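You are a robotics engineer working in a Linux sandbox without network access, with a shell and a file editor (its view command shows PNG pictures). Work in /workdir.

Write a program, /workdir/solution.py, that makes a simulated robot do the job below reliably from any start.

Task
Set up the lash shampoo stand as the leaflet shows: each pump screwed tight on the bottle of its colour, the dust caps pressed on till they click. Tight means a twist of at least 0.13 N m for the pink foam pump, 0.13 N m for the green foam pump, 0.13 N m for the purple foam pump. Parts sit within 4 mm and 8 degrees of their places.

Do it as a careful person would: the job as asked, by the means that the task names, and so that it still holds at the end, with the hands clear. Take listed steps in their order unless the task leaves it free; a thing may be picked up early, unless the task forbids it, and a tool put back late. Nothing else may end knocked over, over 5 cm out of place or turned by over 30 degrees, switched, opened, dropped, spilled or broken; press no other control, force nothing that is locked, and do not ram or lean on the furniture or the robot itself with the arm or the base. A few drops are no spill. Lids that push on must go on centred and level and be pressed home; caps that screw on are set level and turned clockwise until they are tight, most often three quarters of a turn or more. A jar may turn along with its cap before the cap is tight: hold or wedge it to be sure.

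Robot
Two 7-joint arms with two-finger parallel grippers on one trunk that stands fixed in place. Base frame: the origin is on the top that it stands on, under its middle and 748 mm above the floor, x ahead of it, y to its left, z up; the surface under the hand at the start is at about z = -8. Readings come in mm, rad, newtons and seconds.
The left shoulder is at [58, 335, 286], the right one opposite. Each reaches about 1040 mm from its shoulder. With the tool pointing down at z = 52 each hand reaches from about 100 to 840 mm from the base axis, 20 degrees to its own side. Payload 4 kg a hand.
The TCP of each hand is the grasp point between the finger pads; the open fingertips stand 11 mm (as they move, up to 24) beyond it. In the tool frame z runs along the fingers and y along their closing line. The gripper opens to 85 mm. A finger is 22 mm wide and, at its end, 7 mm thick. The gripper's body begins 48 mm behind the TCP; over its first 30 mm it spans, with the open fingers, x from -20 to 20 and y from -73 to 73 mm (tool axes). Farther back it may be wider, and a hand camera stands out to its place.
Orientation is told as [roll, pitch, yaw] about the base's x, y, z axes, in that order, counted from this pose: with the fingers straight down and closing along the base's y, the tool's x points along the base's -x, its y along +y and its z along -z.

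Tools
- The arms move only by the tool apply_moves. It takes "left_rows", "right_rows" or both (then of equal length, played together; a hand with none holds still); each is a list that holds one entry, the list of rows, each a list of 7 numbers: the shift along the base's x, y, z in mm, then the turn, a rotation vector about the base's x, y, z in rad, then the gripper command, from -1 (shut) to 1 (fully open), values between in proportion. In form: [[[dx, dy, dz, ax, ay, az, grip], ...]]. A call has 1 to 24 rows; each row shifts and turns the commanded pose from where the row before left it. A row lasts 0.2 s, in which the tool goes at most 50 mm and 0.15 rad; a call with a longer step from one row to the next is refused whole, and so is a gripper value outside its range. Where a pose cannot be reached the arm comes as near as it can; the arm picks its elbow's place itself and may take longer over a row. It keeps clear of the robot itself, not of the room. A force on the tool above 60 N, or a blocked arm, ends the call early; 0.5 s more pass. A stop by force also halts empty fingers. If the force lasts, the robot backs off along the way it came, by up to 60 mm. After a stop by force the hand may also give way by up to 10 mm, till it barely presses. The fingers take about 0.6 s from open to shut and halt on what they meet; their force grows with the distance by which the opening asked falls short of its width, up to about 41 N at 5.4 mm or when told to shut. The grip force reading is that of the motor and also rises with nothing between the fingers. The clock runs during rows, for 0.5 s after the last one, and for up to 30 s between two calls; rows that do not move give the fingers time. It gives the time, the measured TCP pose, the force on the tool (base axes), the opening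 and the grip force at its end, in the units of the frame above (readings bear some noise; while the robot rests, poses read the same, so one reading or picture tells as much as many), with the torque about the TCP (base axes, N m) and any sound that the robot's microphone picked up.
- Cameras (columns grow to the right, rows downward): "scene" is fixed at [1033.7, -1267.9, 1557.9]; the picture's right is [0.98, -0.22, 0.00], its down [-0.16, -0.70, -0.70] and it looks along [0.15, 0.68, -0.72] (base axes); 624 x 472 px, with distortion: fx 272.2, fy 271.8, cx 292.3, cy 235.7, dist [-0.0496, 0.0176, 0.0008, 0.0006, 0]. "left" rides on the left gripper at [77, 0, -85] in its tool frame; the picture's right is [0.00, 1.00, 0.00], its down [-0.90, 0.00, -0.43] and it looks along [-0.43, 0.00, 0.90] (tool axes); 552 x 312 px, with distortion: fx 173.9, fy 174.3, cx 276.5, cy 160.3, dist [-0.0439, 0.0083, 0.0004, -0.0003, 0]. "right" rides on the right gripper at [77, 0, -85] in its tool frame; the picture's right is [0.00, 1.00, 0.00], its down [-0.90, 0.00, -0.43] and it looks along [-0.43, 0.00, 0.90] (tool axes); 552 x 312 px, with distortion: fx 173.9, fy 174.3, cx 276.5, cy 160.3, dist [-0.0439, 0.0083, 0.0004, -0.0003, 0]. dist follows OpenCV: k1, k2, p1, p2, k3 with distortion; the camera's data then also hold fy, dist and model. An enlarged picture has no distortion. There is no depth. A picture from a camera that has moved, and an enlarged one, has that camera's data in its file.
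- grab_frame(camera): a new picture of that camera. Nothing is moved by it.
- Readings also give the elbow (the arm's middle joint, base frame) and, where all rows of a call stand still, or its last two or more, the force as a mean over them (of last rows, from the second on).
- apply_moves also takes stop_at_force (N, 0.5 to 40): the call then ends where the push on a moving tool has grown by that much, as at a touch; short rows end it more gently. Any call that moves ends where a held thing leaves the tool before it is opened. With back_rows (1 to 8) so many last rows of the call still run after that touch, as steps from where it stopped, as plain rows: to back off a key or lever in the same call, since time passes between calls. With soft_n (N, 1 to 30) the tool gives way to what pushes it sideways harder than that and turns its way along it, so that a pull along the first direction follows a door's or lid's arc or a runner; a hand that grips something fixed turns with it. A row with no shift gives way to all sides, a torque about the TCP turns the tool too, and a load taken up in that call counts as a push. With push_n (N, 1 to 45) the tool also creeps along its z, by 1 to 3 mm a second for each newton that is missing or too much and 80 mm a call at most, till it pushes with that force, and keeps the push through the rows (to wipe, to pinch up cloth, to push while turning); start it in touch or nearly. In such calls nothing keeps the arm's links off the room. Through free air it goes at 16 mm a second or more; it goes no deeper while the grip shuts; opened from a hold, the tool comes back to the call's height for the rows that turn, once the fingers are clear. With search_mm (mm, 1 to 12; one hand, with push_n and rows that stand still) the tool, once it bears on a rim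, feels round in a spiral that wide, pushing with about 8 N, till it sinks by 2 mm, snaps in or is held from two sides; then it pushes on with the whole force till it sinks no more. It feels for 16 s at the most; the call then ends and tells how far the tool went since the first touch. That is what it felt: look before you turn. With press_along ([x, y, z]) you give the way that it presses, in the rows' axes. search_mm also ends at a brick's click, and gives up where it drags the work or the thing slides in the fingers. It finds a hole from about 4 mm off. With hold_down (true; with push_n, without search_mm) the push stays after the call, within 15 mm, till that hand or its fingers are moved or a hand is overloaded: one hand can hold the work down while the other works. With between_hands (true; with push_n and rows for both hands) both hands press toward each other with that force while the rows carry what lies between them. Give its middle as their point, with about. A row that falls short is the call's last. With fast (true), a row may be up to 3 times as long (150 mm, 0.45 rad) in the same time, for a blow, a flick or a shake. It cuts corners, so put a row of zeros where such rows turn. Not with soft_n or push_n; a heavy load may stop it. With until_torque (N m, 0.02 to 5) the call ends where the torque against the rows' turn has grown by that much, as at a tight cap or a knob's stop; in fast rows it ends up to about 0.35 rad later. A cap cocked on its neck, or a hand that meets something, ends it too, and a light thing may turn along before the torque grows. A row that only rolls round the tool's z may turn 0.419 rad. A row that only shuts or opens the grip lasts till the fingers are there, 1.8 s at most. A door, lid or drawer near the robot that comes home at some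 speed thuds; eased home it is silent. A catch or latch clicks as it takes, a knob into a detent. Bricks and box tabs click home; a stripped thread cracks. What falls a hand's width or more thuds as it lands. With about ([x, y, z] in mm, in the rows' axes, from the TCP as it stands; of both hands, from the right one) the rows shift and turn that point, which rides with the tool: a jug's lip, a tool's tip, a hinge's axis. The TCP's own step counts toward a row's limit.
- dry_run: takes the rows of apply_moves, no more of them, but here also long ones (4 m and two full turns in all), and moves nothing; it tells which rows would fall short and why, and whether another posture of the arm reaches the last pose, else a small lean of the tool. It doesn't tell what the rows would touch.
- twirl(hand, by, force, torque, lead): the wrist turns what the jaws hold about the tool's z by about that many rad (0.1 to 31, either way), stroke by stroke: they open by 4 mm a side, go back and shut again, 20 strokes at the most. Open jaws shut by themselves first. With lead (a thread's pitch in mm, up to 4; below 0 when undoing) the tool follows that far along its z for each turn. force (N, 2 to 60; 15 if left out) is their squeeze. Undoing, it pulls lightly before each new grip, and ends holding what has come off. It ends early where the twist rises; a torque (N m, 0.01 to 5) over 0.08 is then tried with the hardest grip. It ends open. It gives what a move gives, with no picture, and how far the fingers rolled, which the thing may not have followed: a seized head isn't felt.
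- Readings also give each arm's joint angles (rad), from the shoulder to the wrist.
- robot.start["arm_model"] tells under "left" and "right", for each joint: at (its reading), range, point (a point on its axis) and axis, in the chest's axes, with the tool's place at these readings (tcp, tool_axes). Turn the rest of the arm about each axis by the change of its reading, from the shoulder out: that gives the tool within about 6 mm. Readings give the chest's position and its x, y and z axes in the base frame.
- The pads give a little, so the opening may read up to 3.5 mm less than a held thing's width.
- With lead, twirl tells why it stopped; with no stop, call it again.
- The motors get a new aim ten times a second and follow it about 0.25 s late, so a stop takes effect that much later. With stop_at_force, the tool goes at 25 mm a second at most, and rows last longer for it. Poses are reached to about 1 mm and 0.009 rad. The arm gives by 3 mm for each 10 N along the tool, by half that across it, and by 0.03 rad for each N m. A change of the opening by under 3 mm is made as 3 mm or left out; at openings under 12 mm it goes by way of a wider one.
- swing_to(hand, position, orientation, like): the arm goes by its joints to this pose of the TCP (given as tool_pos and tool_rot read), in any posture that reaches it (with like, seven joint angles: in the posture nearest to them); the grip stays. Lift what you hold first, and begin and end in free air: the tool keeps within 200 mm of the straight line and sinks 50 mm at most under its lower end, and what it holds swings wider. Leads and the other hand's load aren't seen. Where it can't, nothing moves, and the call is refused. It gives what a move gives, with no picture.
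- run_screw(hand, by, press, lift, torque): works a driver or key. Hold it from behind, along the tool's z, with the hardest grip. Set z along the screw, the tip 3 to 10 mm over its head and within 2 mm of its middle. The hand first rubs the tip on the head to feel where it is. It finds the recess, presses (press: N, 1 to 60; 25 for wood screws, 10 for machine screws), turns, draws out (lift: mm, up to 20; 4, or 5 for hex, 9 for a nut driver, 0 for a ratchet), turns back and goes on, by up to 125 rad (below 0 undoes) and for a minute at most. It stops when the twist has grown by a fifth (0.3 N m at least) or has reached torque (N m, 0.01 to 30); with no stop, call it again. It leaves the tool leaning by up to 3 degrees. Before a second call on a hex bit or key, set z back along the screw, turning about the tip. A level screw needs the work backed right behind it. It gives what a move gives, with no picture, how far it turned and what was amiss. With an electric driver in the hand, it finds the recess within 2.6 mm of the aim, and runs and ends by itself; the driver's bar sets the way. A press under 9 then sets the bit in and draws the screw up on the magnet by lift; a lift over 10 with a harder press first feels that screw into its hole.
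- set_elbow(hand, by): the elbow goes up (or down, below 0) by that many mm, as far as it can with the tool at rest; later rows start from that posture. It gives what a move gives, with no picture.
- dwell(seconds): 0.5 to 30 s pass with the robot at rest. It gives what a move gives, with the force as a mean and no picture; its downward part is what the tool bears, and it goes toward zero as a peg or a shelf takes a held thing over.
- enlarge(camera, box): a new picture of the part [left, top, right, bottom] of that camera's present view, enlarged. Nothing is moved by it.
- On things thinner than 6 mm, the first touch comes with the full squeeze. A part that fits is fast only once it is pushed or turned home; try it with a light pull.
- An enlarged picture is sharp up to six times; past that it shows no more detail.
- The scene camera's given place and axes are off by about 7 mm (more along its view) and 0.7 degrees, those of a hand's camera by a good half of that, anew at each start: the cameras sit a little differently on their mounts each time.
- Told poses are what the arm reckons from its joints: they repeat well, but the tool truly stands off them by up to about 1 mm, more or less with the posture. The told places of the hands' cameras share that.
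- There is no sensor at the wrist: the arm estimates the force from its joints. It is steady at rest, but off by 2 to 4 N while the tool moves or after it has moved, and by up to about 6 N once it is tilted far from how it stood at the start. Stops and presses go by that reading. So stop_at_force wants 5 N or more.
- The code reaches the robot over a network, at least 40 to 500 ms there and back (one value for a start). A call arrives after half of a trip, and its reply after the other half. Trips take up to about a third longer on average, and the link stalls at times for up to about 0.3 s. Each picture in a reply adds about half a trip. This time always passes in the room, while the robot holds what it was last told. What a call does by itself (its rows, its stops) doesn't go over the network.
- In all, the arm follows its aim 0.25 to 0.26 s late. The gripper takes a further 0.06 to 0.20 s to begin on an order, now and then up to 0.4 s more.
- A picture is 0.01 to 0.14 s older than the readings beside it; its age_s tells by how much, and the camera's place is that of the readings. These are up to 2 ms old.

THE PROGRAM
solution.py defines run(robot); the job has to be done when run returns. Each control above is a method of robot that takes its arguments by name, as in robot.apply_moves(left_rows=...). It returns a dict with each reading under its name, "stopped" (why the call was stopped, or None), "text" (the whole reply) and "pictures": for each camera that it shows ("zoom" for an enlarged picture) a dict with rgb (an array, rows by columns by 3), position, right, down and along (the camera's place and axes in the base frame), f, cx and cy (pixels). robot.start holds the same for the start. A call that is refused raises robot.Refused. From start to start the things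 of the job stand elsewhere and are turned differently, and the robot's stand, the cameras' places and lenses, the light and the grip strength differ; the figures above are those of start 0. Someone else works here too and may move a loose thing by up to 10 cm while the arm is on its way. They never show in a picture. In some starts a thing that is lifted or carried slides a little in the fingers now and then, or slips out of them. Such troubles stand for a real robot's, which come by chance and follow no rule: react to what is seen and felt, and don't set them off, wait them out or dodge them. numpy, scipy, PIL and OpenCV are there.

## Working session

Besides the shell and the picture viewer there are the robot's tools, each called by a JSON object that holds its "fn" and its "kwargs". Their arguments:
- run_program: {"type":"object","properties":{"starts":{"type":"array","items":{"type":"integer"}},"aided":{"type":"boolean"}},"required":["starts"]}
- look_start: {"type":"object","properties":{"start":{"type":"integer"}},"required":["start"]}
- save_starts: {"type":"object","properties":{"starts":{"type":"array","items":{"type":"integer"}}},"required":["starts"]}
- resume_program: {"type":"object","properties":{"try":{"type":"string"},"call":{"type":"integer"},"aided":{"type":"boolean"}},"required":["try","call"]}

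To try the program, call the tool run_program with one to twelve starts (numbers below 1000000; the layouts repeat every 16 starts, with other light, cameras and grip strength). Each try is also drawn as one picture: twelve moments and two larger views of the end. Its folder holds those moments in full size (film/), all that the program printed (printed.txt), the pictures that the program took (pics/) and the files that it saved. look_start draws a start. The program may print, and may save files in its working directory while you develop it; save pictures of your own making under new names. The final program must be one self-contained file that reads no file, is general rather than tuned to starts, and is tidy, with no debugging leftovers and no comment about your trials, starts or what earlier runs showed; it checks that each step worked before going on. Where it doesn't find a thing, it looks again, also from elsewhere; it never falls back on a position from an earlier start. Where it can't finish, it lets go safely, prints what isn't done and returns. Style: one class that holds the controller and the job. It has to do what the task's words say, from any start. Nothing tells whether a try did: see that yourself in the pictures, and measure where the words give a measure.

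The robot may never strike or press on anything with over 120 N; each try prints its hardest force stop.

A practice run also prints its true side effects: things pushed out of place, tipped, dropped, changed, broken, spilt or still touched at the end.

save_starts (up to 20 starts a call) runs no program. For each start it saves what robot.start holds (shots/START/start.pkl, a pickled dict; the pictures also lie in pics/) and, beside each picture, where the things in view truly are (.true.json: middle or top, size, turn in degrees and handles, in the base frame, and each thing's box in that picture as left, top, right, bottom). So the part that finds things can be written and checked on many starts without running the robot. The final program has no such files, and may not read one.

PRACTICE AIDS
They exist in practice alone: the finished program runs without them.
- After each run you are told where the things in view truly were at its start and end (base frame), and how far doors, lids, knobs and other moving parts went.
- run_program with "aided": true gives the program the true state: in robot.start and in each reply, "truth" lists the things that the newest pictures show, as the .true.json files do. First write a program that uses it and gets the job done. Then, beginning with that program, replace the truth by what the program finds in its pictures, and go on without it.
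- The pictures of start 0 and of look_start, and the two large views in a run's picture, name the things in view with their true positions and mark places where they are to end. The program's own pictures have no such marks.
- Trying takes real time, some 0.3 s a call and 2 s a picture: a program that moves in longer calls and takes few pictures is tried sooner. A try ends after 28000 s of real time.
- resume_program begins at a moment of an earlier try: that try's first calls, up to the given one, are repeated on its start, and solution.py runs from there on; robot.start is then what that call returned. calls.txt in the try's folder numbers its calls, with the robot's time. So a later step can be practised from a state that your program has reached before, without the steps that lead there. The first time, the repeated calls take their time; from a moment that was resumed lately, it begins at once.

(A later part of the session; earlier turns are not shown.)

```bash
cd /workdir; ls -la src tmp | head -80; cat build.sh; cat src/00_head.py
```

```text
src:
total 112
drwxr-xr-x 2 agent agent  4096 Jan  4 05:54 .
drwxr-xr-x 9 agent agent  4096 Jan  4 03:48 ..
-rw-r--r-- 1 agent agent 16790 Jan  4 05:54 00_head.py
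-rw-r--r-- 1 agent agent 11307 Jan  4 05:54 10_motion.py
-rw-r--r-- 1 agent agent  7665 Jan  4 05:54 20_grasp.py
-rw-r--r-- 1 agent agent  6268 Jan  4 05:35 30_camera.py
-rw-r--r-- 1 agent agent  6981 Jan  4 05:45 35_fit.py
-rw-r--r-- 1 agent agent  2838 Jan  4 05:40 38_depth.py
-rw-r--r-- 1 agent agent  8618 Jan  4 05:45 40_find.py
-rw-r--r-- 1 agent agent  9293 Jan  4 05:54 50_handle.py
-rw-r--r-- 1 agent agent  2583 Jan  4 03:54 dev_exp.py
-rw-r--r-- 1 agent agent  1189 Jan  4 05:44 dev_truth.py
-rw-r--r-- 1 agent agent  2601 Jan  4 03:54 x0.py
-rw-r--r-- 1 agent agent  1343 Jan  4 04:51 x1.py
-rw-r--r-- 1 agent agent  1409 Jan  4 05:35 x2.py

tmp:
total 5240
drwxr-xr-x 2 agent agent    4096 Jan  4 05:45 .
drwxr-xr-x 9 agent agent    4096 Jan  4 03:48 ..
-rw-r--r-- 1 agent agent    2874 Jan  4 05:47 a.txt
-rw-r--r-- 1 agent agent    2888 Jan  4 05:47 b.txt
-rw-r--r-- 1 agent agent    6684 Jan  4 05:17 cal.pkl
-rw-r--r-- 1 agent agent    9315 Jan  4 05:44 cal2.pkl
-rw-r--r-- 1 agent agent    1502 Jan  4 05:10 chroma.py
-rw-r--r-- 1 agent agent    1118 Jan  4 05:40 data.py
-rw-r--r-- 1 agent agent     623 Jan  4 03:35 k.py
-rw-r--r-- 1 agent agent    1789 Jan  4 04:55 lay.py
-rw-r--r-- 1 agent agent 2134476 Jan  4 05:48 m.png
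-rw-r--r-- 1 agent agent 3116346 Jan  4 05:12 m2.png
-rw-r--r-- 1 agent agent    1588 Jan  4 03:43 meas.py
-rw-r--r-- 1 agent agent    1630 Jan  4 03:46 plan_test.py
-rw-r--r-- 1 agent agent     285 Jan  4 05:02 show.py
-rw-r--r-- 1 agent agent    2055 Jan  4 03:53 t2.py
-rw-r--r-- 1 agent agent     996 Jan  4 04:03 t3.py
-rw-r--r-- 1 agent agent    1267 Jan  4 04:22 t4.py
-rw-r--r-- 1 agent agent     922 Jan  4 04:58 t5.py
-rw-r--r-- 1 agent agent     623 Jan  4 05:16 t_cal.py
-rw-r--r-- 1 agent agent    1008 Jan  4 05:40 t_depth.py
-rw-r--r-- 1 agent agent    1197 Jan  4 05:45 t_find.py
-rw-r--r-- 1 agent agent    2310 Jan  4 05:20 t_opt.py
-rw-r--r-- 1 agent agent    1618 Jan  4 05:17 t_parts.py
-rw-r--r-- 1 agent agent    2890 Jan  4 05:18 t_prof.py
-rw-r--r-- 1 agent agent     921 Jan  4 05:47 t_x.py
#!/bin/bash
cd /workdir/src; cat "$@" > /workdir/solution.py; python3 -m py_compile /workdir/solution.py
"""Sets up the lash shampoo stand in the leaflet's order: bottles, pumps, dust caps, brushes.

Lengths are in mm, angles in rad. Poses are 4 x 4 matrices in the base frame. Every loose part
is a body of revolution, given by its foot point and its axis; a "station" is a distance from
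the foot along that axis.
"""
import functools
import itertools
from types import SimpleNamespace as Record

import cv2
import numpy as np
from scipy import ndimage
from scipy.optimize import least_squares
from scipy.spatial.transform import Rotation

HANDS = ("left", "right")
COLOURS = ("pink", "green", "purple")
UP = np.array([0.0, 0.0, 1.0])
TOOL_DOWN = np.diag([-1.0, 1.0, -1.0])
UPPER_ARM, FOREARM, WRIST_TO_TCP = 420.8, 314.3, 309.5

# A hand camera in its tool frame (right, down, along, place), and a line of sight that clears the fingers.
CAMERA_MOUNT = np.array([[0, -0.9027, -0.4303, 77], [1, 0, 0, 0], [0, -0.4303, 0.9027, -85], [0, 0, 0, 1.0]])
SIGHT_LINE = np.array([-0.2, 0.0, 0.98])
# The survey goes on at a height above all that stands on the table; its stops are x, y and an outward lean.
SAFE_HEIGHT = 340.0
SURVEY_STOPS = {
    "left": ((330, 300, 0), (440, 480, 0), (480, 340, 0), (600, 480, 0.2), (740, 400, 0.35), (620, 290, 0.2),
             (720, 180, 0.35), (520, 160, 0)),
    "right": ((230, -390, 0), (250, -250, 0), (400, -380, 0), (400, -190, -0.1), (560, -240, 0.1), (660, -110, 0.3),
              (480, -60, 0), (330, -70, 0)),
}

# Maps of the table top cover these x and y.
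MAP_CELL = 2.0
MAP_X, MAP_Y = np.arange(40, 1120, MAP_CELL), np.arange(-560, 860, MAP_CELL)

# The stand, in a frame on the middle of its top.
STAND_SIZE = np.array([210.0, 90.0, 32.0])
POCKETS = {"pink": (-68.0, 12.0), "green": (0.0, 12.0), "purple": (68.0, 12.0)}
DOTS = {colour: (x, -26.0) for colour, (x, _) in POCKETS.items()}
BRUSH_HOLES = ((-34.0, -28.0), (34.0, -28.0))
POCKET_RADIUS, DOT_RADIUS, BRUSH_HOLE_RADIUS, POCKET_DEPTH = 20.7, 5.0, 5.3, 24.5

# The trays, in a frame on the table under their middle.
TRAY_SIZE, TRAY_FLOOR, TRAY_RIM = np.array([250.0, 280.0]), 6.0, 12.0
RACK_SIZE, RACK_Y, RACK_HOLES, RACK_HOLE_RADIUS = np.array([220.0, 44.0, 82.0]), 70.0, (-72.0, 0.0, 72.0), 11.5
SOCKETS, SOCKET_RADII, SOCKET_HEIGHT = ((-40.0, 60.0), (40.0, 60.0)), (6.2, 10.0), 30.0

# The leaflet's board, in a frame under the middle of its lower edge.
LEAFLET_SIZE, LEAFLET_SLOPE = np.array([420.0, 297.0, 8.0]), np.radians(63)

# Each kind of part as a stack of cylinders: first station, last station, radius.
SHAPES = {
    "bottle": ((0, 80, 20.0), (80, 95, 15.0)),
    "pump": ((0, 52, 2.1), (52, 68, 10.0), (68, 86.5, 18.5), (86.5, 93.5, 14.6), (93.5, 115, 13.0)),
    "cap": ((0, 34, 17.5),),
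    "brush": ((0, 78, 5.0), (78, 98, 7.5)),
}
# The same more finely, for the cameras: station, radius, and whether that circle shows as a line.
PROFILES = {
    "bottle": ((0, 18, 0), (2, 19.8, 0), (37, 20.1, 1), (67, 20.1, 1), (75.3, 19.8, 0), (79, 18.3, 0), (81, 14.3, 0),
               (95, 14.7, 0), (95, 11.8, 1)),
    "pump": ((0, 2.2, 1), (53, 2.3, 0), (53, 4.3, 1), (62.5, 10, 0), (68.5, 10, 0), (68.5, 18.5, 1), (85, 18.7, 0),
             (86, 17.9, 0), (86, 14.8, 1), (92.2, 14.7, 0), (93, 13.6, 0), (93, 7, 0), (104.7, 7, 0),
             (104.7, 10.3, 1), (113.8, 10.4, 0)),
    "cap": ((0, 17.3, 1), (33.2, 17.1, 1)),
    "brush": ((0, 3.2, 0), (58, 4.8, 1), (75.7, 5.2, 1), (88.7, 7.6, 0), (94, 7, 0), (98, 3.2, 0)),
}
# How each kind may rest: the station by which it is spotted, its height over the table, the axis's upward part.
RESTS = {
    "bottle": ((86, 90, 1.0), (19, 23, 0.0)),
    "pump": ((77, 23, 0.0), (77, 23, -0.3), (77, 91, 1.0), (77, 41, -1.0)),
    "cap": ((33, 36, 1.0), (17, 20, 0.0)),
    "brush": ((88, 94, 1.0), (50, 8, 0.0)),
}
# The hue of each colour, as the angle of (red, blue) against green.
HUES = {"pink": 0.1, "green": -2.25, "purple": 0.95}
# Where the pads may take each kind: station, width there, reluctance. Only the first serves to fit it.
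HOLDS = {
    "bottle": ((62.0, 40.0, 0.0), (88.0, 30.0, 2.0), (20.0, 40.0, 2.0)),
    "pump": ((77.5, 37.0, 0.0), (109.0, 20.5, 3.0), (38.0, 4.5, 4.0)),
    "cap": ((21.0, 35.0, 0.0),),
    "brush": ((62.0, 10.0, 0.0), (30.0, 8.0, 2.0)),
}
SQUEEZE = {"bottle": 10.0, "pump": 10.0, "cap": 4.5, "brush": 10.0}
# Each kind's seat: the height of its foot over the stand's top, and the way down to it from where it first enters.
SEAT_HEIGHT = {"bottle": -24.5, "pump": -8.5, "cap": 74.0, "brush": -24.0}
SEAT_WAY = {"bottle": 24.5, "pump": 79.0, "cap": 29.0, "brush": 24.0}
HOVER = 14.0
THREAD_TRAVEL, COLLAR_TOP, TIGHT_TWIST = 4.0, 86.5, 0.13


class Trouble(Exception):
    """A step did not work out."""


def unit(v):
    v = np.asarray(v, float)
    return v / np.maximum(np.linalg.norm(v, axis=-1, keepdims=True), 1e-9)


def norm(v):
    return np.linalg.norm(v, axis=-1)


def turn_matrix(rotvec):
    rotvec = np.asarray(rotvec, float)
    return Rotation.from_rotvec(rotvec.reshape(-1, 3)).as_matrix().reshape(rotvec.shape[:-1] + (3, 3))


def yaw_matrix(angle):
    return turn_matrix(np.multiply.outer(angle, UP))


def heading(angle):
    return np.stack([np.cos(angle), np.sin(angle), np.zeros_like(angle, float)], -1)


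def make_pose(position, axes):
    position, axes = np.asarray(position, float), np.asarray(axes, float)
    pose = np.zeros(np.broadcast_shapes(position.shape[:-1], axes.shape[:-2]) + (4, 4))
    pose[..., :3, :3], pose[..., :3, 3], pose[..., 3, 3] = axes, position, 1.0
    return pose


def shifted(pose, by):
    return make_pose(pose[..., :3, 3] + by, pose[..., :3, :3])


def transform(pose, points):
    """Points (n x 3) given in the frame of each pose, in the outer frame."""
    return np.asarray(points, float) @ np.swapaxes(pose[..., :3, :3], -1, -2) + pose[..., None, :3, 3]


def axis_frame(axis):
    """Axes whose z is the given one and whose x is as near to straight up as it can be."""
    x = UP - axis * axis[2] if abs(axis[2]) < 0.95 else np.array([1.0, 0, 0]) - axis * axis[0]
    x = unit(x)
    return np.stack([x, np.cross(axis, x), axis], -1)


def turn_between(poses, pose):
    """The angles by which poses are turned from another."""
    return np.arccos(np.clip(((poses[..., :3, :3] * pose[:3, :3]).sum((-2, -1)) - 1) / 2, -1, 1))


def distinct(options, pose_of, count):
    """The first options whose poses differ clearly from those before them."""
    chosen = []
    for option in options:
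        pose = pose_of(option)
        if len(chosen) < count and all(turn_between(pose, other) > 0.25 or norm(pose[:3, 3] - other[:3, 3]) > 60 for other in chosen):
            chosen.append(pose)
            yield option


def blend(start, goal, steps, extra_turns=0):
    """Poses from start (step 0) to goal (step 1): a shift, a tilt and a turn about the vertical."""
    change = goal[:3, :3] @ start[:3, :3].T
    quaternion = Rotation.from_matrix(change).as_quat(canonical=True)
    angle = 2 * np.arctan2(quaternion[2], quaternion[3])
    tilt = turn_matrix(np.outer(steps, Rotation.from_matrix(yaw_matrix(-angle) @ change).as_rotvec()))
    axes = yaw_matrix(steps * (angle + 2 * np.pi * extra_turns)) @ tilt @ start[:3, :3]
    return make_pose(start[:3, 3] + np.outer(steps, goal[:3, 3] - start[:3, 3]), axes)


def pose_steps(path):
    """Shifts and rotation vectors between successive poses."""
    turns = path[1:, :3, :3] @ np.swapaxes(path[:-1, :3, :3], -1, -2)
    return np.hstack([np.diff(path[:, :3, 3], axis=0), Rotation.from_matrix(turns).as_rotvec()])


def paced(poses_at, stride):
    """The poses, without the first, that cut a move into rows and start and end it gently."""
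    rough = pose_steps(poses_at(np.linspace(0, 1, 9)))
    count = int(np.ceil(8 * 1.2 * max(norm(rough[:, :3]).max() / stride, norm(rough[:, 3:]).max() / 0.14)))
    weights = np.r_[0.45, np.ones(count - 1), 0.45] if count > 2 else np.ones(max(count, 1))
    return poses_at(np.cumsum(weights) / weights.sum())


def leg(start, goal, extra_turns=0, stride=40.0):
    return paced(lambda steps: blend(start, goal, steps, extra_turns), stride)


def fingertip(opening):
    """How far the fingertips stand beyond the TCP."""
    return np.sqrt(57.0 ** 2 - (opening / 2 - 5.8) ** 2) - 32.6


def hand_spheres(opening):
    """Spheres (x, y, z, radius) in the tool frame that cover the fingers, hand, camera and wrist."""
    half, tip = opening / 2, fingertip(opening)
    finger = [(x, half + 3.5, tip - back, 3.6) for x in (-8, 0, 8) for back in (3, 11)]
    finger += [(x, half + 6, tip - back, 6.5) for x in (-5, 5) for back in (20, 31)]
    finger += [(x, half + 11, tip - 45, 13) for x in (-7, 7)]
    finger += [(0, (half + 78) / 2, tip - 60, 14), (0, 53 + opening / 8, -68, 13), (0, 24, -72, 24)]
    body = [(0, 0, -70, 22), (0, 0, -102, 42), (-42, 0, -100, 24), (80, 0, -90, 20), (56, 0, -106, 16),
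            (64, -28, -135, 24), (64, 0, -135, 24), (64, 28, -135, 24), (48, 0, -165, 24)]
    body += [(0, 0, z, 44) for z in (-140, -180, -220, -260)] + [(0, 0, -305, 54)]
    return np.array(finger + [(x, -y, z, r) for x, y, z, r in finger] + body, float)


def part_spheres(kind):
    """Spheres (x, y, z, radius) in a part's own frame that roughly fill it."""
    spheres = []
    for first, last, radius in SHAPES[kind]:
        inset = min(radius, (last - first) / 2)
        count = int((last - first - 2 * inset) / 10) + 2
        spheres += [(0, 0, s, radius) for s in np.unique(np.linspace(first + inset, last - inset, count))]
    return np.array(spheres, float)


def ring(x, y, z, radius):
    """Points and tangents (n x 6) of a level circle."""
    out = heading(np.linspace(0, 2 * np.pi, int(8 + 1.6 * radius), endpoint=False))
    return np.hstack([(x, y, z) + radius * out, np.cross(UP, out)])


def rectangle(x, y, z, size):
    """Points and tangents (n x 6) of a level rectangle."""
    corners = (x, y, z) + np.array([(-1, -1, 0), (1, -1, 0), (1, 1, 0), (-1, 1, 0)]) * (size[0] / 2, size[1] / 2, 0)
    return np.array([(*point, *unit(b - a)) for a, b in zip(corners, np.roll(corners, -1, 0))
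                     for point in np.linspace(a, b, int(norm(b - a) / 8))[1:-1]])


def leaflet_board():
    axes = turn_matrix([LEAFLET_SLOPE, 0, 0])
    return make_pose(axes[:, 1] * LEAFLET_SIZE[1] / 2, axes)


@functools.cache
def fixed_boxes(kind):
    """The boxes that make up the stand, a tray or the leaflet: the pose of each one's middle and half its size."""
    def box(x, y, top, size):
        return make_pose([x, y, top - size[2] / 2], np.eye(3)), np.array(size) / 2

    if kind == "stand":
        return [box(0, 0, 0, STAND_SIZE)]
    if kind == "leaflet":
        return [(leaflet_board(), LEAFLET_SIZE / 2), box(0, 160, 220, (LEAFLET_SIZE[0], 70, 220))]
    if kind == "sockets":
        return [box(x, y, SOCKET_HEIGHT, (18, 18, SOCKET_HEIGHT)) for x, y in SOCKETS]
    if kind == "rack":
        legs = [box(side * (RACK_SIZE[0] / 2 - 2), RACK_Y, RACK_SIZE[2], (4, *RACK_SIZE[1:])) for side in (-1, 1)]
        return legs + [box(0, RACK_Y, RACK_SIZE[2], (*RACK_SIZE[:2], 4))]
    boxes = [box(0, 0, TRAY_FLOOR, (*TRAY_SIZE, TRAY_FLOOR))]
    for side in (-1, 1):
        boxes += [box(side * (TRAY_SIZE[0] / 2 - 2), 0, TRAY_RIM, (4, TRAY_SIZE[1], TRAY_RIM)),
                  box(0, side * (TRAY_SIZE[1] / 2 - 2), TRAY_RIM, (TRAY_SIZE[0], 4, TRAY_RIM))]
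    return boxes


@functools.cache
def fixed_edges(kind):
    """The edges of the stand, a tray or the leaflet that show from above, in its own frame."""
    if kind == "leaflet":
        edges = rectangle(0, 0, 0, LEAFLET_SIZE)
        return np.hstack([transform(leaflet_board(), edges[:, :3]), edges[:, 3:] @ leaflet_board()[:3, :3].T])
    if kind == "stand":
        circles = ((POCKETS.values(), POCKET_RADIUS), (DOTS.values(), DOT_RADIUS), (BRUSH_HOLES, BRUSH_HOLE_RADIUS))
        return np.vstack([rectangle(0, 0, 0, STAND_SIZE)]
                         + [ring(x, y, 0, radius) for places, radius in circles for x, y in places])
    if kind == "sockets":
        return np.vstack([ring(x, y, SOCKET_HEIGHT, radius) for x, y in SOCKETS for radius in SOCKET_RADII])
    if kind == "rack":
        return np.vstack([rectangle(0, RACK_Y, RACK_SIZE[2], RACK_SIZE)]
                         + [ring(x, RACK_Y, RACK_SIZE[2], RACK_HOLE_RADIUS) for x in RACK_HOLES])
    return np.vstack([rectangle(0, 0, TRAY_RIM, TRAY_SIZE), rectangle(0, 0, TRAY_RIM, TRAY_SIZE - 6),
                      rectangle(0, 0, 0, TRAY_SIZE)])


def part_edges(kind, eye):
    """The outline and the lines of a part that an eye sees; all in the part's frame."""
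    profile = np.array(PROFILES[kind], float)
    stations, radii = np.r_[0, profile[:, 0], profile[-1, 0]], np.r_[0, profile[:, 1], 0]
    rise, flare = np.diff(stations), np.diff(radii)
    # A band of the surface faces the eye where rise * (eye . outward) exceeds its limit.
    limits = rise * radii[:-1] + flare * (eye[2] - stations[:-1])
    edges = []
    for k, (station, radius, shows) in enumerate(profile):
        circle = ring(0, 0, station, radius)
        faces = np.outer(circle[:, :2] @ eye[:2] / radius, rise[k:k + 2]) > limits[k:k + 2]
        convex = rise[k] * flare[k + 1] < flare[k] * rise[k + 1]
        edges.append(circle[faces.any(1) & (bool(shows) | (convex & ~faces.all(1)))])
        if abs(limits[k]) < rise[k] * norm(eye[:2]) and rise[k] > 2:
            share = ((np.arange(rise[k] // 2) + 0.5) / (rise[k] // 2))[:, None]
            half_angle = np.arccos(limits[k] / (rise[k] * norm(eye[:2])))
            for out in heading(np.arctan2(eye[1], eye[0]) + np.array([half_angle, -half_angle])):
                along = rise[k] * UP + flare[k] * out
                points = stations[k] * UP + radii[k] * out + share * along
                edges.append(np.hstack([points, np.tile(unit(along), (len(share), 1))]))
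    edges = np.vstack(edges)
    sight = unit(eye - edges[:, :3])
    rays = edges[:, None, :3] + np.geomspace(1, 90, 22)[:, None] * sight[:, None]
    inside = norm(rays[..., :2]) < np.interp(rays[..., 2], stations, radii) - 0.25
    return edges[~inside.any(1) & (norm(np.cross(edges[:, 3:], sight)) > 0.3)]


def edge_map(rgb):
    """Per pixel: the squared contrast of the edge there times the cosine and sine of twice its direction."""
    smooth = cv2.GaussianBlur(rgb.astype(np.float32), (0, 0), 1.0)
    bands = cv2.transform(smooth, np.array([[0.33, 0.34, 0.33], [0.7, -0.7, 0], [0, -0.7, 0.7]]))
    across, down = (cv2.Sobel(bands, -1, *order, scale=1 / 8) for order in ((1, 0), (0, 1)))
    light = cv2.blur(bands[..., 0], (11, 11)) + 40
    return np.dstack([(down ** 2 - across ** 2).sum(2), -2 * (across * down).sum(2)]) / light[..., None] ** 2


def colour_map(rgb):
    """Per pixel: how much it looks like each of the colours, from 0 to 1."""
    red, green, blue = cv2.split(np.log(cv2.blur(rgb, (3, 3)).astype(np.float32) + 10))
    strength, hue = cv2.cartToPolar(red - green, blue - green)
    vivid = np.clip((strength - 0.18) / 0.14, 0, 1)
    return np.dstack([vivid * np.clip((np.cos(hue - HUES[colour]) - 0.85) / 0.09, 0, 1) for colour in COLOURS])


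def peaks(scores, apart, count):
    """Row and column of the highest local tops of a map."""
    tops = np.argwhere((scores == ndimage.maximum_filter(scores, int(2 * apart / MAP_CELL))) & (scores > 0))
    return tops[np.argsort(-scores[tuple(tops.T)])[:count]]


def sample(image, pixels):
    """Values of an image at pixels (n x m x 2); zero outside it."""
    return cv2.remap(image, pixels.astype(np.float32), None, cv2.INTER_LINEAR)


def level_freedom(shift, rise, turn=0.0, tilt=0.0):
    """The shifts and turns, one to a row, by which a thing on the table may be off."""
    sizes = np.array([shift, shift, rise, tilt, tilt, turn], float)
    return np.diag(sizes)[sizes > 0]


def twisted(pose, twist, about):
    """A pose after a shift and a turn (six numbers) about a point."""
    axes = turn_matrix(twist[3:])
    return make_pose(about + twist[:3] - axes @ about, axes) @ pose


class LashStandJob:
    """The robot's controller and the job."""

    def __init__(self, robot):
        self.robot = robot
        self.state = dict(robot.start)
        self.opening = {hand: 85.0 for hand in HANDS}
        self.held = {hand: None for hand in HANDS}
        self.table = 0.0
        self.fixed = {}
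        self.parts = [Record(kind=kind, colour=colour, foot=None, axis=UP, seat=None, seen_at=None, tried=[])
                      for kind, colours in (("bottle", COLOURS), ("pump", COLOURS), ("brush", (None,) * 2), ("cap", (None,) * 3))
                      for colour in colours]
        self.pockets = {}
        self.field = None
        self.camera_error = {hand: np.eye(4) for hand in HANDS}
        self.random = np.random.default_rng(0)
```

```bash
cd /workdir; cat src/10_motion.py; cat src/20_grasp.py
```

```text
    # ------------------------------------------------------------------ robot

    def call(self, control, **arguments):
        reply = getattr(self.robot, control)(**arguments)
        self.state.update(reply)
        return reply

    def pose(self, hand):
        axes = Rotation.from_euler("xyz", self.state[hand + "_tool_rot"]).as_matrix() @ TOOL_DOWN
        return make_pose(self.state[hand + "_tool_pos"], axes)

    def rows(self, hand, steps):
        grip = float(np.clip(self.opening[hand] / 42.5 - 1, -1, 1))
        return {hand + "_rows": [[[float(v) for v in step] + [grip] for step in steps]]}

    def play(self, hand, steps, **options):
        """Runs rows in as many calls as it takes and returns the last reply."""
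        for chunk in np.array_split(np.asarray(steps, float), -(-len(steps) // 24)):
            reply = self.call("apply_moves", **self.rows(hand, chunk), **options)
            if reply["stopped"]:
                break
        self.check_grip(hand)
        return reply

    def check_grip(self, hand):
        held = self.held[hand]
        if held and self.state[hand + "_opening"] < held.opening - 2.5:
            held.part.seen_at, self.held[hand] = self.pose(hand)[:3, 3], None
            raise Trouble(f"the {self.name(held.part)} slipped out of the fingers")

    @staticmethod
    def name(part):
        return f"{part.colour} {part.kind}" if part.colour else part.kind

    def set_jaws(self, hand, opening):
        self.opening[hand] = float(np.clip(opening, 0, 85))
        self.play(hand, np.zeros((1, 6)))
        return self.state[hand + "_opening"]

    def move(self, hand, goal, stride=40.0, **options):
        """Moves straight to a pose nearby."""
        start = self.pose(hand)
        return self.play(hand, pose_steps(np.concatenate([[start], leg(start, goal, stride=stride)])), **options)

    def lower(self, hand, goal, force=6.0):
        """Moves straight toward a pose till the tool meets something; tells whether it did."""
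        for _ in range(4):
            before = self.pose(hand)[:3, 3]
            if not self.move(hand, goal, 10.0, stop_at_force=force)["stopped"]:
                return False
            pushed = -np.dot(self.state[hand + "_contact_force"], unit(goal[:3, 3] - before))
            if norm(self.pose(hand)[:3, 3] - before) < 1.0 or pushed > force + 6:
                break
        return True

    def settle(self, hand, goal):
        """Moves to a pose and takes out what the arm misses it by."""
        for _ in range(3):
            self.move(hand, goal, 25.0)
            miss = pose_steps(np.array([self.pose(hand), goal]))[0]
            if norm(miss[:3]) < 0.35 and norm(miss[3:]) < 0.005:
                break

    # ------------------------------------------------------------------ reach and room

    def shoulder(self, hand):
        return np.array(self.state["chest position"]) + (60.0, 330.0 if hand == "left" else -330.0, 0.0)

    def forearm(self, hand, wrist):
        """The elbow, up and a little out, and the forearm's axes (as rows) for places of the wrist."""
        line = wrist - self.shoulder(hand)
        reach, ahead = norm(line), unit(line)
        along = np.minimum((reach ** 2 + UPPER_ARM ** 2 - FOREARM ** 2) / (2 * reach), UPPER_ARM - 0.5)
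        left = unit(np.cross(UP, ahead))
        bulge = unit(np.cross(ahead, left) + (0.35 if hand == "left" else -0.35) * left)
        upper = along[..., None] * ahead + np.sqrt(UPPER_ARM ** 2 - along ** 2)[..., None] * bulge
        fore, hinge = unit(line - upper), np.cross(bulge, ahead)
        return self.shoulder(hand) + upper, np.stack([np.cross(hinge, fore), hinge, fore], -2)

    def posture(self, hand, poses):
        """The arm's reach, elbow and three wrist angles for tool poses."""
        wrist = poses[..., :3, 3] - WRIST_TO_TCP * poses[..., :3, 2]
        elbow, axes = self.forearm(hand, wrist)
        local = axes @ poses[..., :3, :3]
        return Record(reach=norm(wrist - self.shoulder(hand)), wrist=wrist, elbow=elbow,
                      twist=np.arctan2(local[..., 1, 2], local[..., 0, 2]),
                      bend=np.arccos(np.clip(local[..., 2, 2], -1, 1)),
                      roll=np.arctan2(-local[..., 2, 1], local[..., 2, 0]))

    def swing(self, hand, start, goal):
        """The poses, without the first, of a move that changes the wrist's place and angles evenly."""
        arm = self.posture(hand, np.array([start, goal]))
        line = arm.wrist - self.shoulder(hand)
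        ends = np.stack([norm(line[:, :2]), np.arctan2(line[:, 1], line[:, 0]), line[:, 2],
                         arm.twist, arm.bend, arm.roll + np.pi], 1)

        def poses_at(steps):
            between = ends[0] + np.outer(steps, ends[1] - ends[0])
            wrist = self.shoulder(hand) + between[:, :1] * heading(between[:, 1]) + between[:, 2:3] * UP
            axes = np.swapaxes(self.forearm(hand, wrist)[1], 1, 2) @ Rotation.from_euler("ZYZ", between[:, 3:]).as_matrix()
            return make_pose(wrist + WRIST_TO_TCP * axes[:, :, 2], axes)

        return paced(poses_at, 40.0)

    @staticmethod
    def strain(posture):
        """Zero for an easy posture, rising to one at the joints' ends."""
        return np.max([np.zeros_like(posture.reach), (posture.reach - 670) / 58, (340 - posture.reach) / 75,
                       (posture.bend - 1.65) / 0.33, (0.55 - posture.bend) / 0.35,
                       (np.abs(posture.twist) - 1.6) / 1.0], axis=0)

    def boxes(self, skip):
        return [(pose @ middle, half) for kind, pose in self.fixed.items() if kind not in skip
                for middle, half in fixed_boxes(kind)]

    def gaps(self, points, skip=()):
        """Distance from points to the nearest thing in the room."""
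        flat = points.reshape(-1, 3)
        gap = flat[:, 2] - self.table
        if self.field is not None:
            cells = np.rint((flat - self.field.origin) / self.field.cell).astype(int)
            inside = np.all((cells >= 0) & (cells < self.field.distance.shape), axis=1)
            gap[inside] = np.minimum(gap[inside], self.field.distance[tuple(cells[inside].T)])
        low = np.flatnonzero(flat[:, 2] < self.table + 380)
        near, near_gap = flat[low], gap[low]
        for pose, half in self.boxes(skip):
            outside = np.abs((near - pose[:3, 3]) @ pose[:3, :3]) - half
            near_gap = np.minimum(near_gap, norm(np.maximum(outside, 0)) + np.minimum(outside.max(1), 0))
        for part in self.parts:
            if part.foot is None or any(part is other for other in skip):
                continue
            close = np.flatnonzero(norm(near - part.foot) < 210)
            station = (near[close] - part.foot) @ part.axis
            radial = norm(near[close] - part.foot - np.outer(station, part.axis))
            for first, last, radius in SHAPES[part.kind]:
                a, b = np.maximum(first - station, station - last), radial - radius
                distance = np.hypot(np.maximum(a, 0), np.maximum(b, 0)) + np.minimum(np.maximum(a, b), 0)
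                near_gap[close] = np.minimum(near_gap[close], distance)
        gap[low] = near_gap
        return gap.reshape(points.shape[:-1])

    def room(self, hand, poses, opening, skip=(), load=None):
        """Least gap around hand, forearm and load (spheres in the tool frame) at each pose.

        The farther a piece is from the fingertips, the more it is asked to keep away."""
        spheres = hand_spheres(opening)
        radii = spheres[:, 3] + np.clip(-spheres[:, 2] - 25, 0, 200) * 0.05
        if load is not None:
            spheres, radii = np.vstack([spheres, load]), np.r_[radii, load[:, 3]]
        arm = self.posture(hand, poses)
        share = np.array([0.15, 0.3, 0.5, 0.75])[:, None]
        forearm = arm.wrist[..., None, :] * (1 - share) + arm.elbow[..., None, :] * share
        points = np.concatenate([transform(poses, spheres[:, :3]), forearm], -2)
        return (self.gaps(points, skip) - np.r_[radii, 60, 60, 65, 65]).min(-1)

    def load_spheres(self, kind, in_hand):
        spheres = part_spheres(kind)
        return np.column_stack([transform(in_hand, spheres[:, :3]), spheres[:, 3]])

    # ------------------------------------------------------------------ routes

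    def within_reach(self, hand, pose):
        """The pose, shifted level toward or away from the shoulder as far as the arm needs."""
        line = self.posture(hand, pose).wrist - self.shoulder(hand)
        level = norm(line[:2])
        limits = np.sqrt(np.maximum(np.array([330.0, 705.0]) ** 2 - line[2] ** 2, 150.0 ** 2))
        return shifted(pose, np.r_[line[:2] / level, 0] * (np.clip(level, *limits) - level))

    def routes(self, hand, start, goal, opening, load=None, upright=False):
        """Yields free ways between two poses, the lower ones first; 'upright' keeps a load from tilting."""
        ends = np.array([start, goal])
        wanted = min(14.0, self.room(hand, ends, opening, load=load).min() - 1.5)
        hardest = max(1.0, self.strain(self.posture(hand, ends)).max() + 0.02)
        for lift in (None, 0, 60, 120, 190, 270):
            first, last = ends if lift is None else (
                self.within_reach(hand, shifted(end, UP * (ends[:, 2, 3].max() + lift - end[2, 3]))) for end in ends)
            middles = [leg(first, last, turns) for turns in ((0, -1, 1) if upright else (0,))]
            if not upright:
                middles.append(self.swing(hand, first, last))
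            for middle in middles:
                path = np.concatenate([[start], leg(start, first), middle, leg(last, goal)])
                arm = self.posture(hand, path)
                if (self.strain(arm).max() <= hardest and np.abs(np.diff(arm.roll)).max() < np.pi
                        and self.room(hand, path, opening, load=load).min() >= wanted):
                    yield path

    def can_follow(self, hand, path):
        keep = np.unique(np.rint(np.linspace(0, len(path) - 1, 25)).astype(int))
        try:
            return "fall short" not in self.robot.dry_run(**self.rows(hand, pose_steps(path[keep])))["text"]
        except self.robot.Refused:
            return False

    def travel(self, hand, goal, then=()):
        """Goes by a free way to a pose from which the arm can go on through the poses in 'then'.

        Tells whether there was such a way."""
        self.park(HANDS[hand == "left"])
        held = self.held[hand]
        load = self.load_spheres(held.part.kind, held.in_hand) if held else None
        opening = max(self.opening[hand], self.state[hand + "_opening"])
        upright = bool(held) and min((end @ held.in_hand)[2, 2] for end in (self.pose(hand), goal)) > 0.9
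        onward = [leg(a, b) for a, b in zip([goal, *then], then)]
        for path in itertools.islice(self.routes(hand, self.pose(hand), goal, opening, load, upright), 4):
            if self.can_follow(hand, np.concatenate([path] + onward)):
                steps = pose_steps(path)
                steps = steps[(norm(steps[:, :3]) > 0.01) | (norm(steps[:, 3:]) > 1e-4)]
                if len(steps) and self.play(hand, steps)["stopped"]:
                    raise Trouble(f"the {hand} arm was stopped on its way: {self.state['stopped']}")
                return True
        return False

    # ------------------------------------------------------------------ planning grasps

    @staticmethod
    def part_pose(part):
        return make_pose(part.foot, axis_frame(part.axis))

    @staticmethod
    def grip_poses(grip, rolls):
        """Tool poses in a part's frame. The fingers slant from the part's axis, with the camera on either
        side, and meet the axis 'depth' beyond the TCP; at roll 0 the hand stands out along the part's x."""
        z = np.array([-np.sin(grip.slant), 0.0, -np.cos(grip.slant)])
        y = np.array([0.0, grip.side, 0.0])
        pose = make_pose(UP * grip.station - z * grip.depth, np.stack([np.cross(y, z), y, z], -1))
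        return make_pose(np.zeros(3), yaw_matrix(rolls)) @ pose

    @staticmethod
    def grips(kind, holds, slants, lying):
        """The ways for either hand to grip a part at these holds and slants (degrees)."""
        depths = {"bottle": (6, 11), "pump": (6, 11, 16), "cap": (10, 15), "brush": (19, 22, 25)}[kind]
        for hand, (station, width, reluctance), slant, side in itertools.product(HANDS, holds, np.radians(slants), (1, -1)):
            for depth in (depths if width > 25 or kind == "brush" else (16, 21)) if lying else (10 if kind == "cap" else 6,):
                yield Record(hand=hand, station=station, width=width, slant=slant, side=side, depth=depth,
                             cost=reluctance + 0.08 * depth)

    def rate(self, hand, poses, ways, opening, skip, load=None, least=0.8):
        """The cost of standing at each pose and of the straight ways (shifts) to and from it."""
        stops = np.stack([poses] + [shifted(poses, way * share) for way in ways for share in (0.25, 0.6, 1.0)], 1)
        arm = self.posture(hand, stops)
        strain = np.maximum(self.strain(arm).max(1), (np.abs(arm.roll).max(1) - 2.3) / 0.6)
        cost = np.full(len(poses), np.inf)
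        able = np.flatnonzero(strain < 1)
        if len(able):
            gap = self.room(hand, stops[able], opening, skip, load)
            gap = np.minimum(gap[:, 0], gap[:, 1:].min(1, initial=np.inf) - 1)
            tight = 3 * np.exp(-np.maximum(gap, 0) / 3) + 1.5 * np.exp(-np.maximum(gap, 0) / 12)
            cost[able] = np.where(gap > least, 2.5 * strain[able] ** 2 + tight, np.inf)
        return cost

    def rate_picks(self, grip, poses, skip):
        return grip.cost + self.rate(grip.hand, poses, [-60 * poses[:, :3, 2]], grip.width + 11, skip)

    def seat_options(self, hand, kind, in_hand, width, seat):
        """Tool poses that stand a held part on a seat of the stand, and their costs."""
        foot = transform(self.fixed["stand"], [seat])[0]
        poses = make_pose(foot, yaw_matrix(np.radians(np.arange(0, 360, 10.0)))) @ np.linalg.inv(in_hand)
        return poses, self.rate(hand, poses, [UP * (SEAT_WAY[kind] + HOVER), -50 * poses[:, :3, 2]], width + 10, [])

    def rate_seating(self, grip, kind, seat):
        in_hand = np.linalg.inv(self.grip_poses(grip, 0.0))
        return self.seat_options(grip.hand, kind, in_hand, grip.width, seat)[1].min() + 1.2 * grip.slant ** 2

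    def grasps(self, part, seat=None):
        """Grasps, the best first, by which a part can be put on a seat in one go; with no seat, lifted at all."""
        lying, holds = abs(part.axis[2]) < 0.7, HOLDS[part.kind]
        rolls = np.radians(np.arange(-45, 46, 7.5) if lying else np.arange(0, 360, 15.0))
        if lying:
            slants = range(30, 151, 12) if seat is None else (25, 35, 45, 55, 65, 78, 90)
        else:
            slants = (0, 12, 24, 34, 44) if part.axis[2] > 0 else (125, 135, 145)
        found, seating = [], {}
        for grip in self.grips(part.kind, holds if seat is None else holds[:1], slants, lying):
            poses = self.part_pose(part) @ self.grip_poses(grip, rolls)
            costs = self.rate_picks(grip, poses, [part]) + (3 * rolls ** 2 if lying else 0)
            if seat is None:
                costs += 1.5 * np.arccos(np.clip(-poses[:, 2, 2], -1, 1)) ** 2
            elif np.isfinite(costs).any():
                key = grip.hand, grip.slant, grip.side
                seating[key] = seating[key] if key in seating else self.rate_seating(grip, part.kind, seat)
                costs += seating[key]
            for earlier in part.tried:
                costs += 5 * np.exp(-(turn_between(poses, earlier) / 0.35) ** 2)
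            found += [Record(grip=grip, pose=pose, cost=cost) for pose, cost in zip(poses, costs) if np.isfinite(cost)]
        return sorted(found, key=lambda grasp: grasp.cost)

    def way_out(self, part, grasp):
        """The shifts by which a gripped part is drawn clear of what stands over it, if there are any."""
        if part.axis[2] > 0.9:
            return [UP * (95 if part.kind == "pump" else 45)]
        load = self.load_spheres(part.kind, np.linalg.inv(grasp.pose) @ self.part_pose(part))
        best, best_cost = None, np.inf
        for distance in (0, 25, 50, 80, 115):
            for aside in distance * heading(np.radians(np.arange(0, 360, 30.0 if distance else 360.0))):
                corners = np.array([UP * 18, UP * 18 + aside, UP * 85 + aside])
                shifts = np.vstack([np.linspace(a, b, 7) for a, b in zip(corners, corners[1:])])
                poses = shifted(grasp.pose, shifts)
                gap = self.room(grasp.grip.hand, poses, grasp.grip.width, [part], load).min()
                cost = distance / 40 + 3 * np.exp(-gap / 5)
                if gap > 1 and cost < best_cost and self.strain(self.posture(grasp.grip.hand, poses)).max() < 1:
                    best, best_cost = list(corners), cost
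        return best

    def rest_options(self, hand, seat):
        """Tool poses that set the held part down on a tray, and their costs, by how well it goes on from there."""
        held = self.held[hand]
        kind, station = held.part.kind, HOLDS[held.part.kind][0][0]
        grid = [(x, y, TRAY_FLOOR + 3) for x in (-66, -22, 22, 66) for y in (-85, -45, -5, 40, 85)]
        spots = np.vstack([transform(pose, grid) for name, pose in self.fixed.items() if name.endswith("tray")])
        turns = yaw_matrix(np.radians(np.arange(0, 360, 22.5)))
        spheres, options = part_spheres(kind), []
        for lying in (True, False) if kind in ("bottle", "cap") else (True,):
            frames = turns @ axis_frame(heading(0.0)) if lying else turns
            offsets = lying * (UP * spheres[:, 3].max() - station * frames[:, :, 2])
            rests = make_pose(spots[:, None] + offsets, frames).reshape(-1, 4, 4)
            rests = rests[(self.gaps(transform(shifted(rests, UP * 20), spheres[:, :3])) - spheres[:, 3]).min(1) > 15]
            standing_out = -np.linalg.inv(held.in_hand)[:3, 2]
            roll = make_pose(np.zeros(3), yaw_matrix(-np.arctan2(standing_out[1], standing_out[0])))
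            poses = rests @ roll @ np.linalg.inv(held.in_hand)
            costs = self.rate(hand, poses, [UP * 50, -50 * poses[:, :3, 2]], held.width + 10, [])
            keep = np.argsort(costs)[:min(250, np.isfinite(costs).sum())]
            onward = np.full(len(keep), 30.0)
            for grip in self.grips(kind, HOLDS[kind][:1], (40, 55, 78) if lying else (0, 30), lying):
                seating = self.rate_seating(grip, kind, seat)
                if np.isfinite(seating) and len(keep):
                    onward = np.minimum(onward, seating + self.rate_picks(grip, rests[keep] @ self.grip_poses(grip, 0.0), []))
            options += zip(0.6 * costs[keep] + onward + norm(poses[keep, :2, 3] - self.pose(hand)[:2, 3]) / 300, poses[keep])
        return [pose for _, pose in sorted(options, key=lambda option: option[0])]
```

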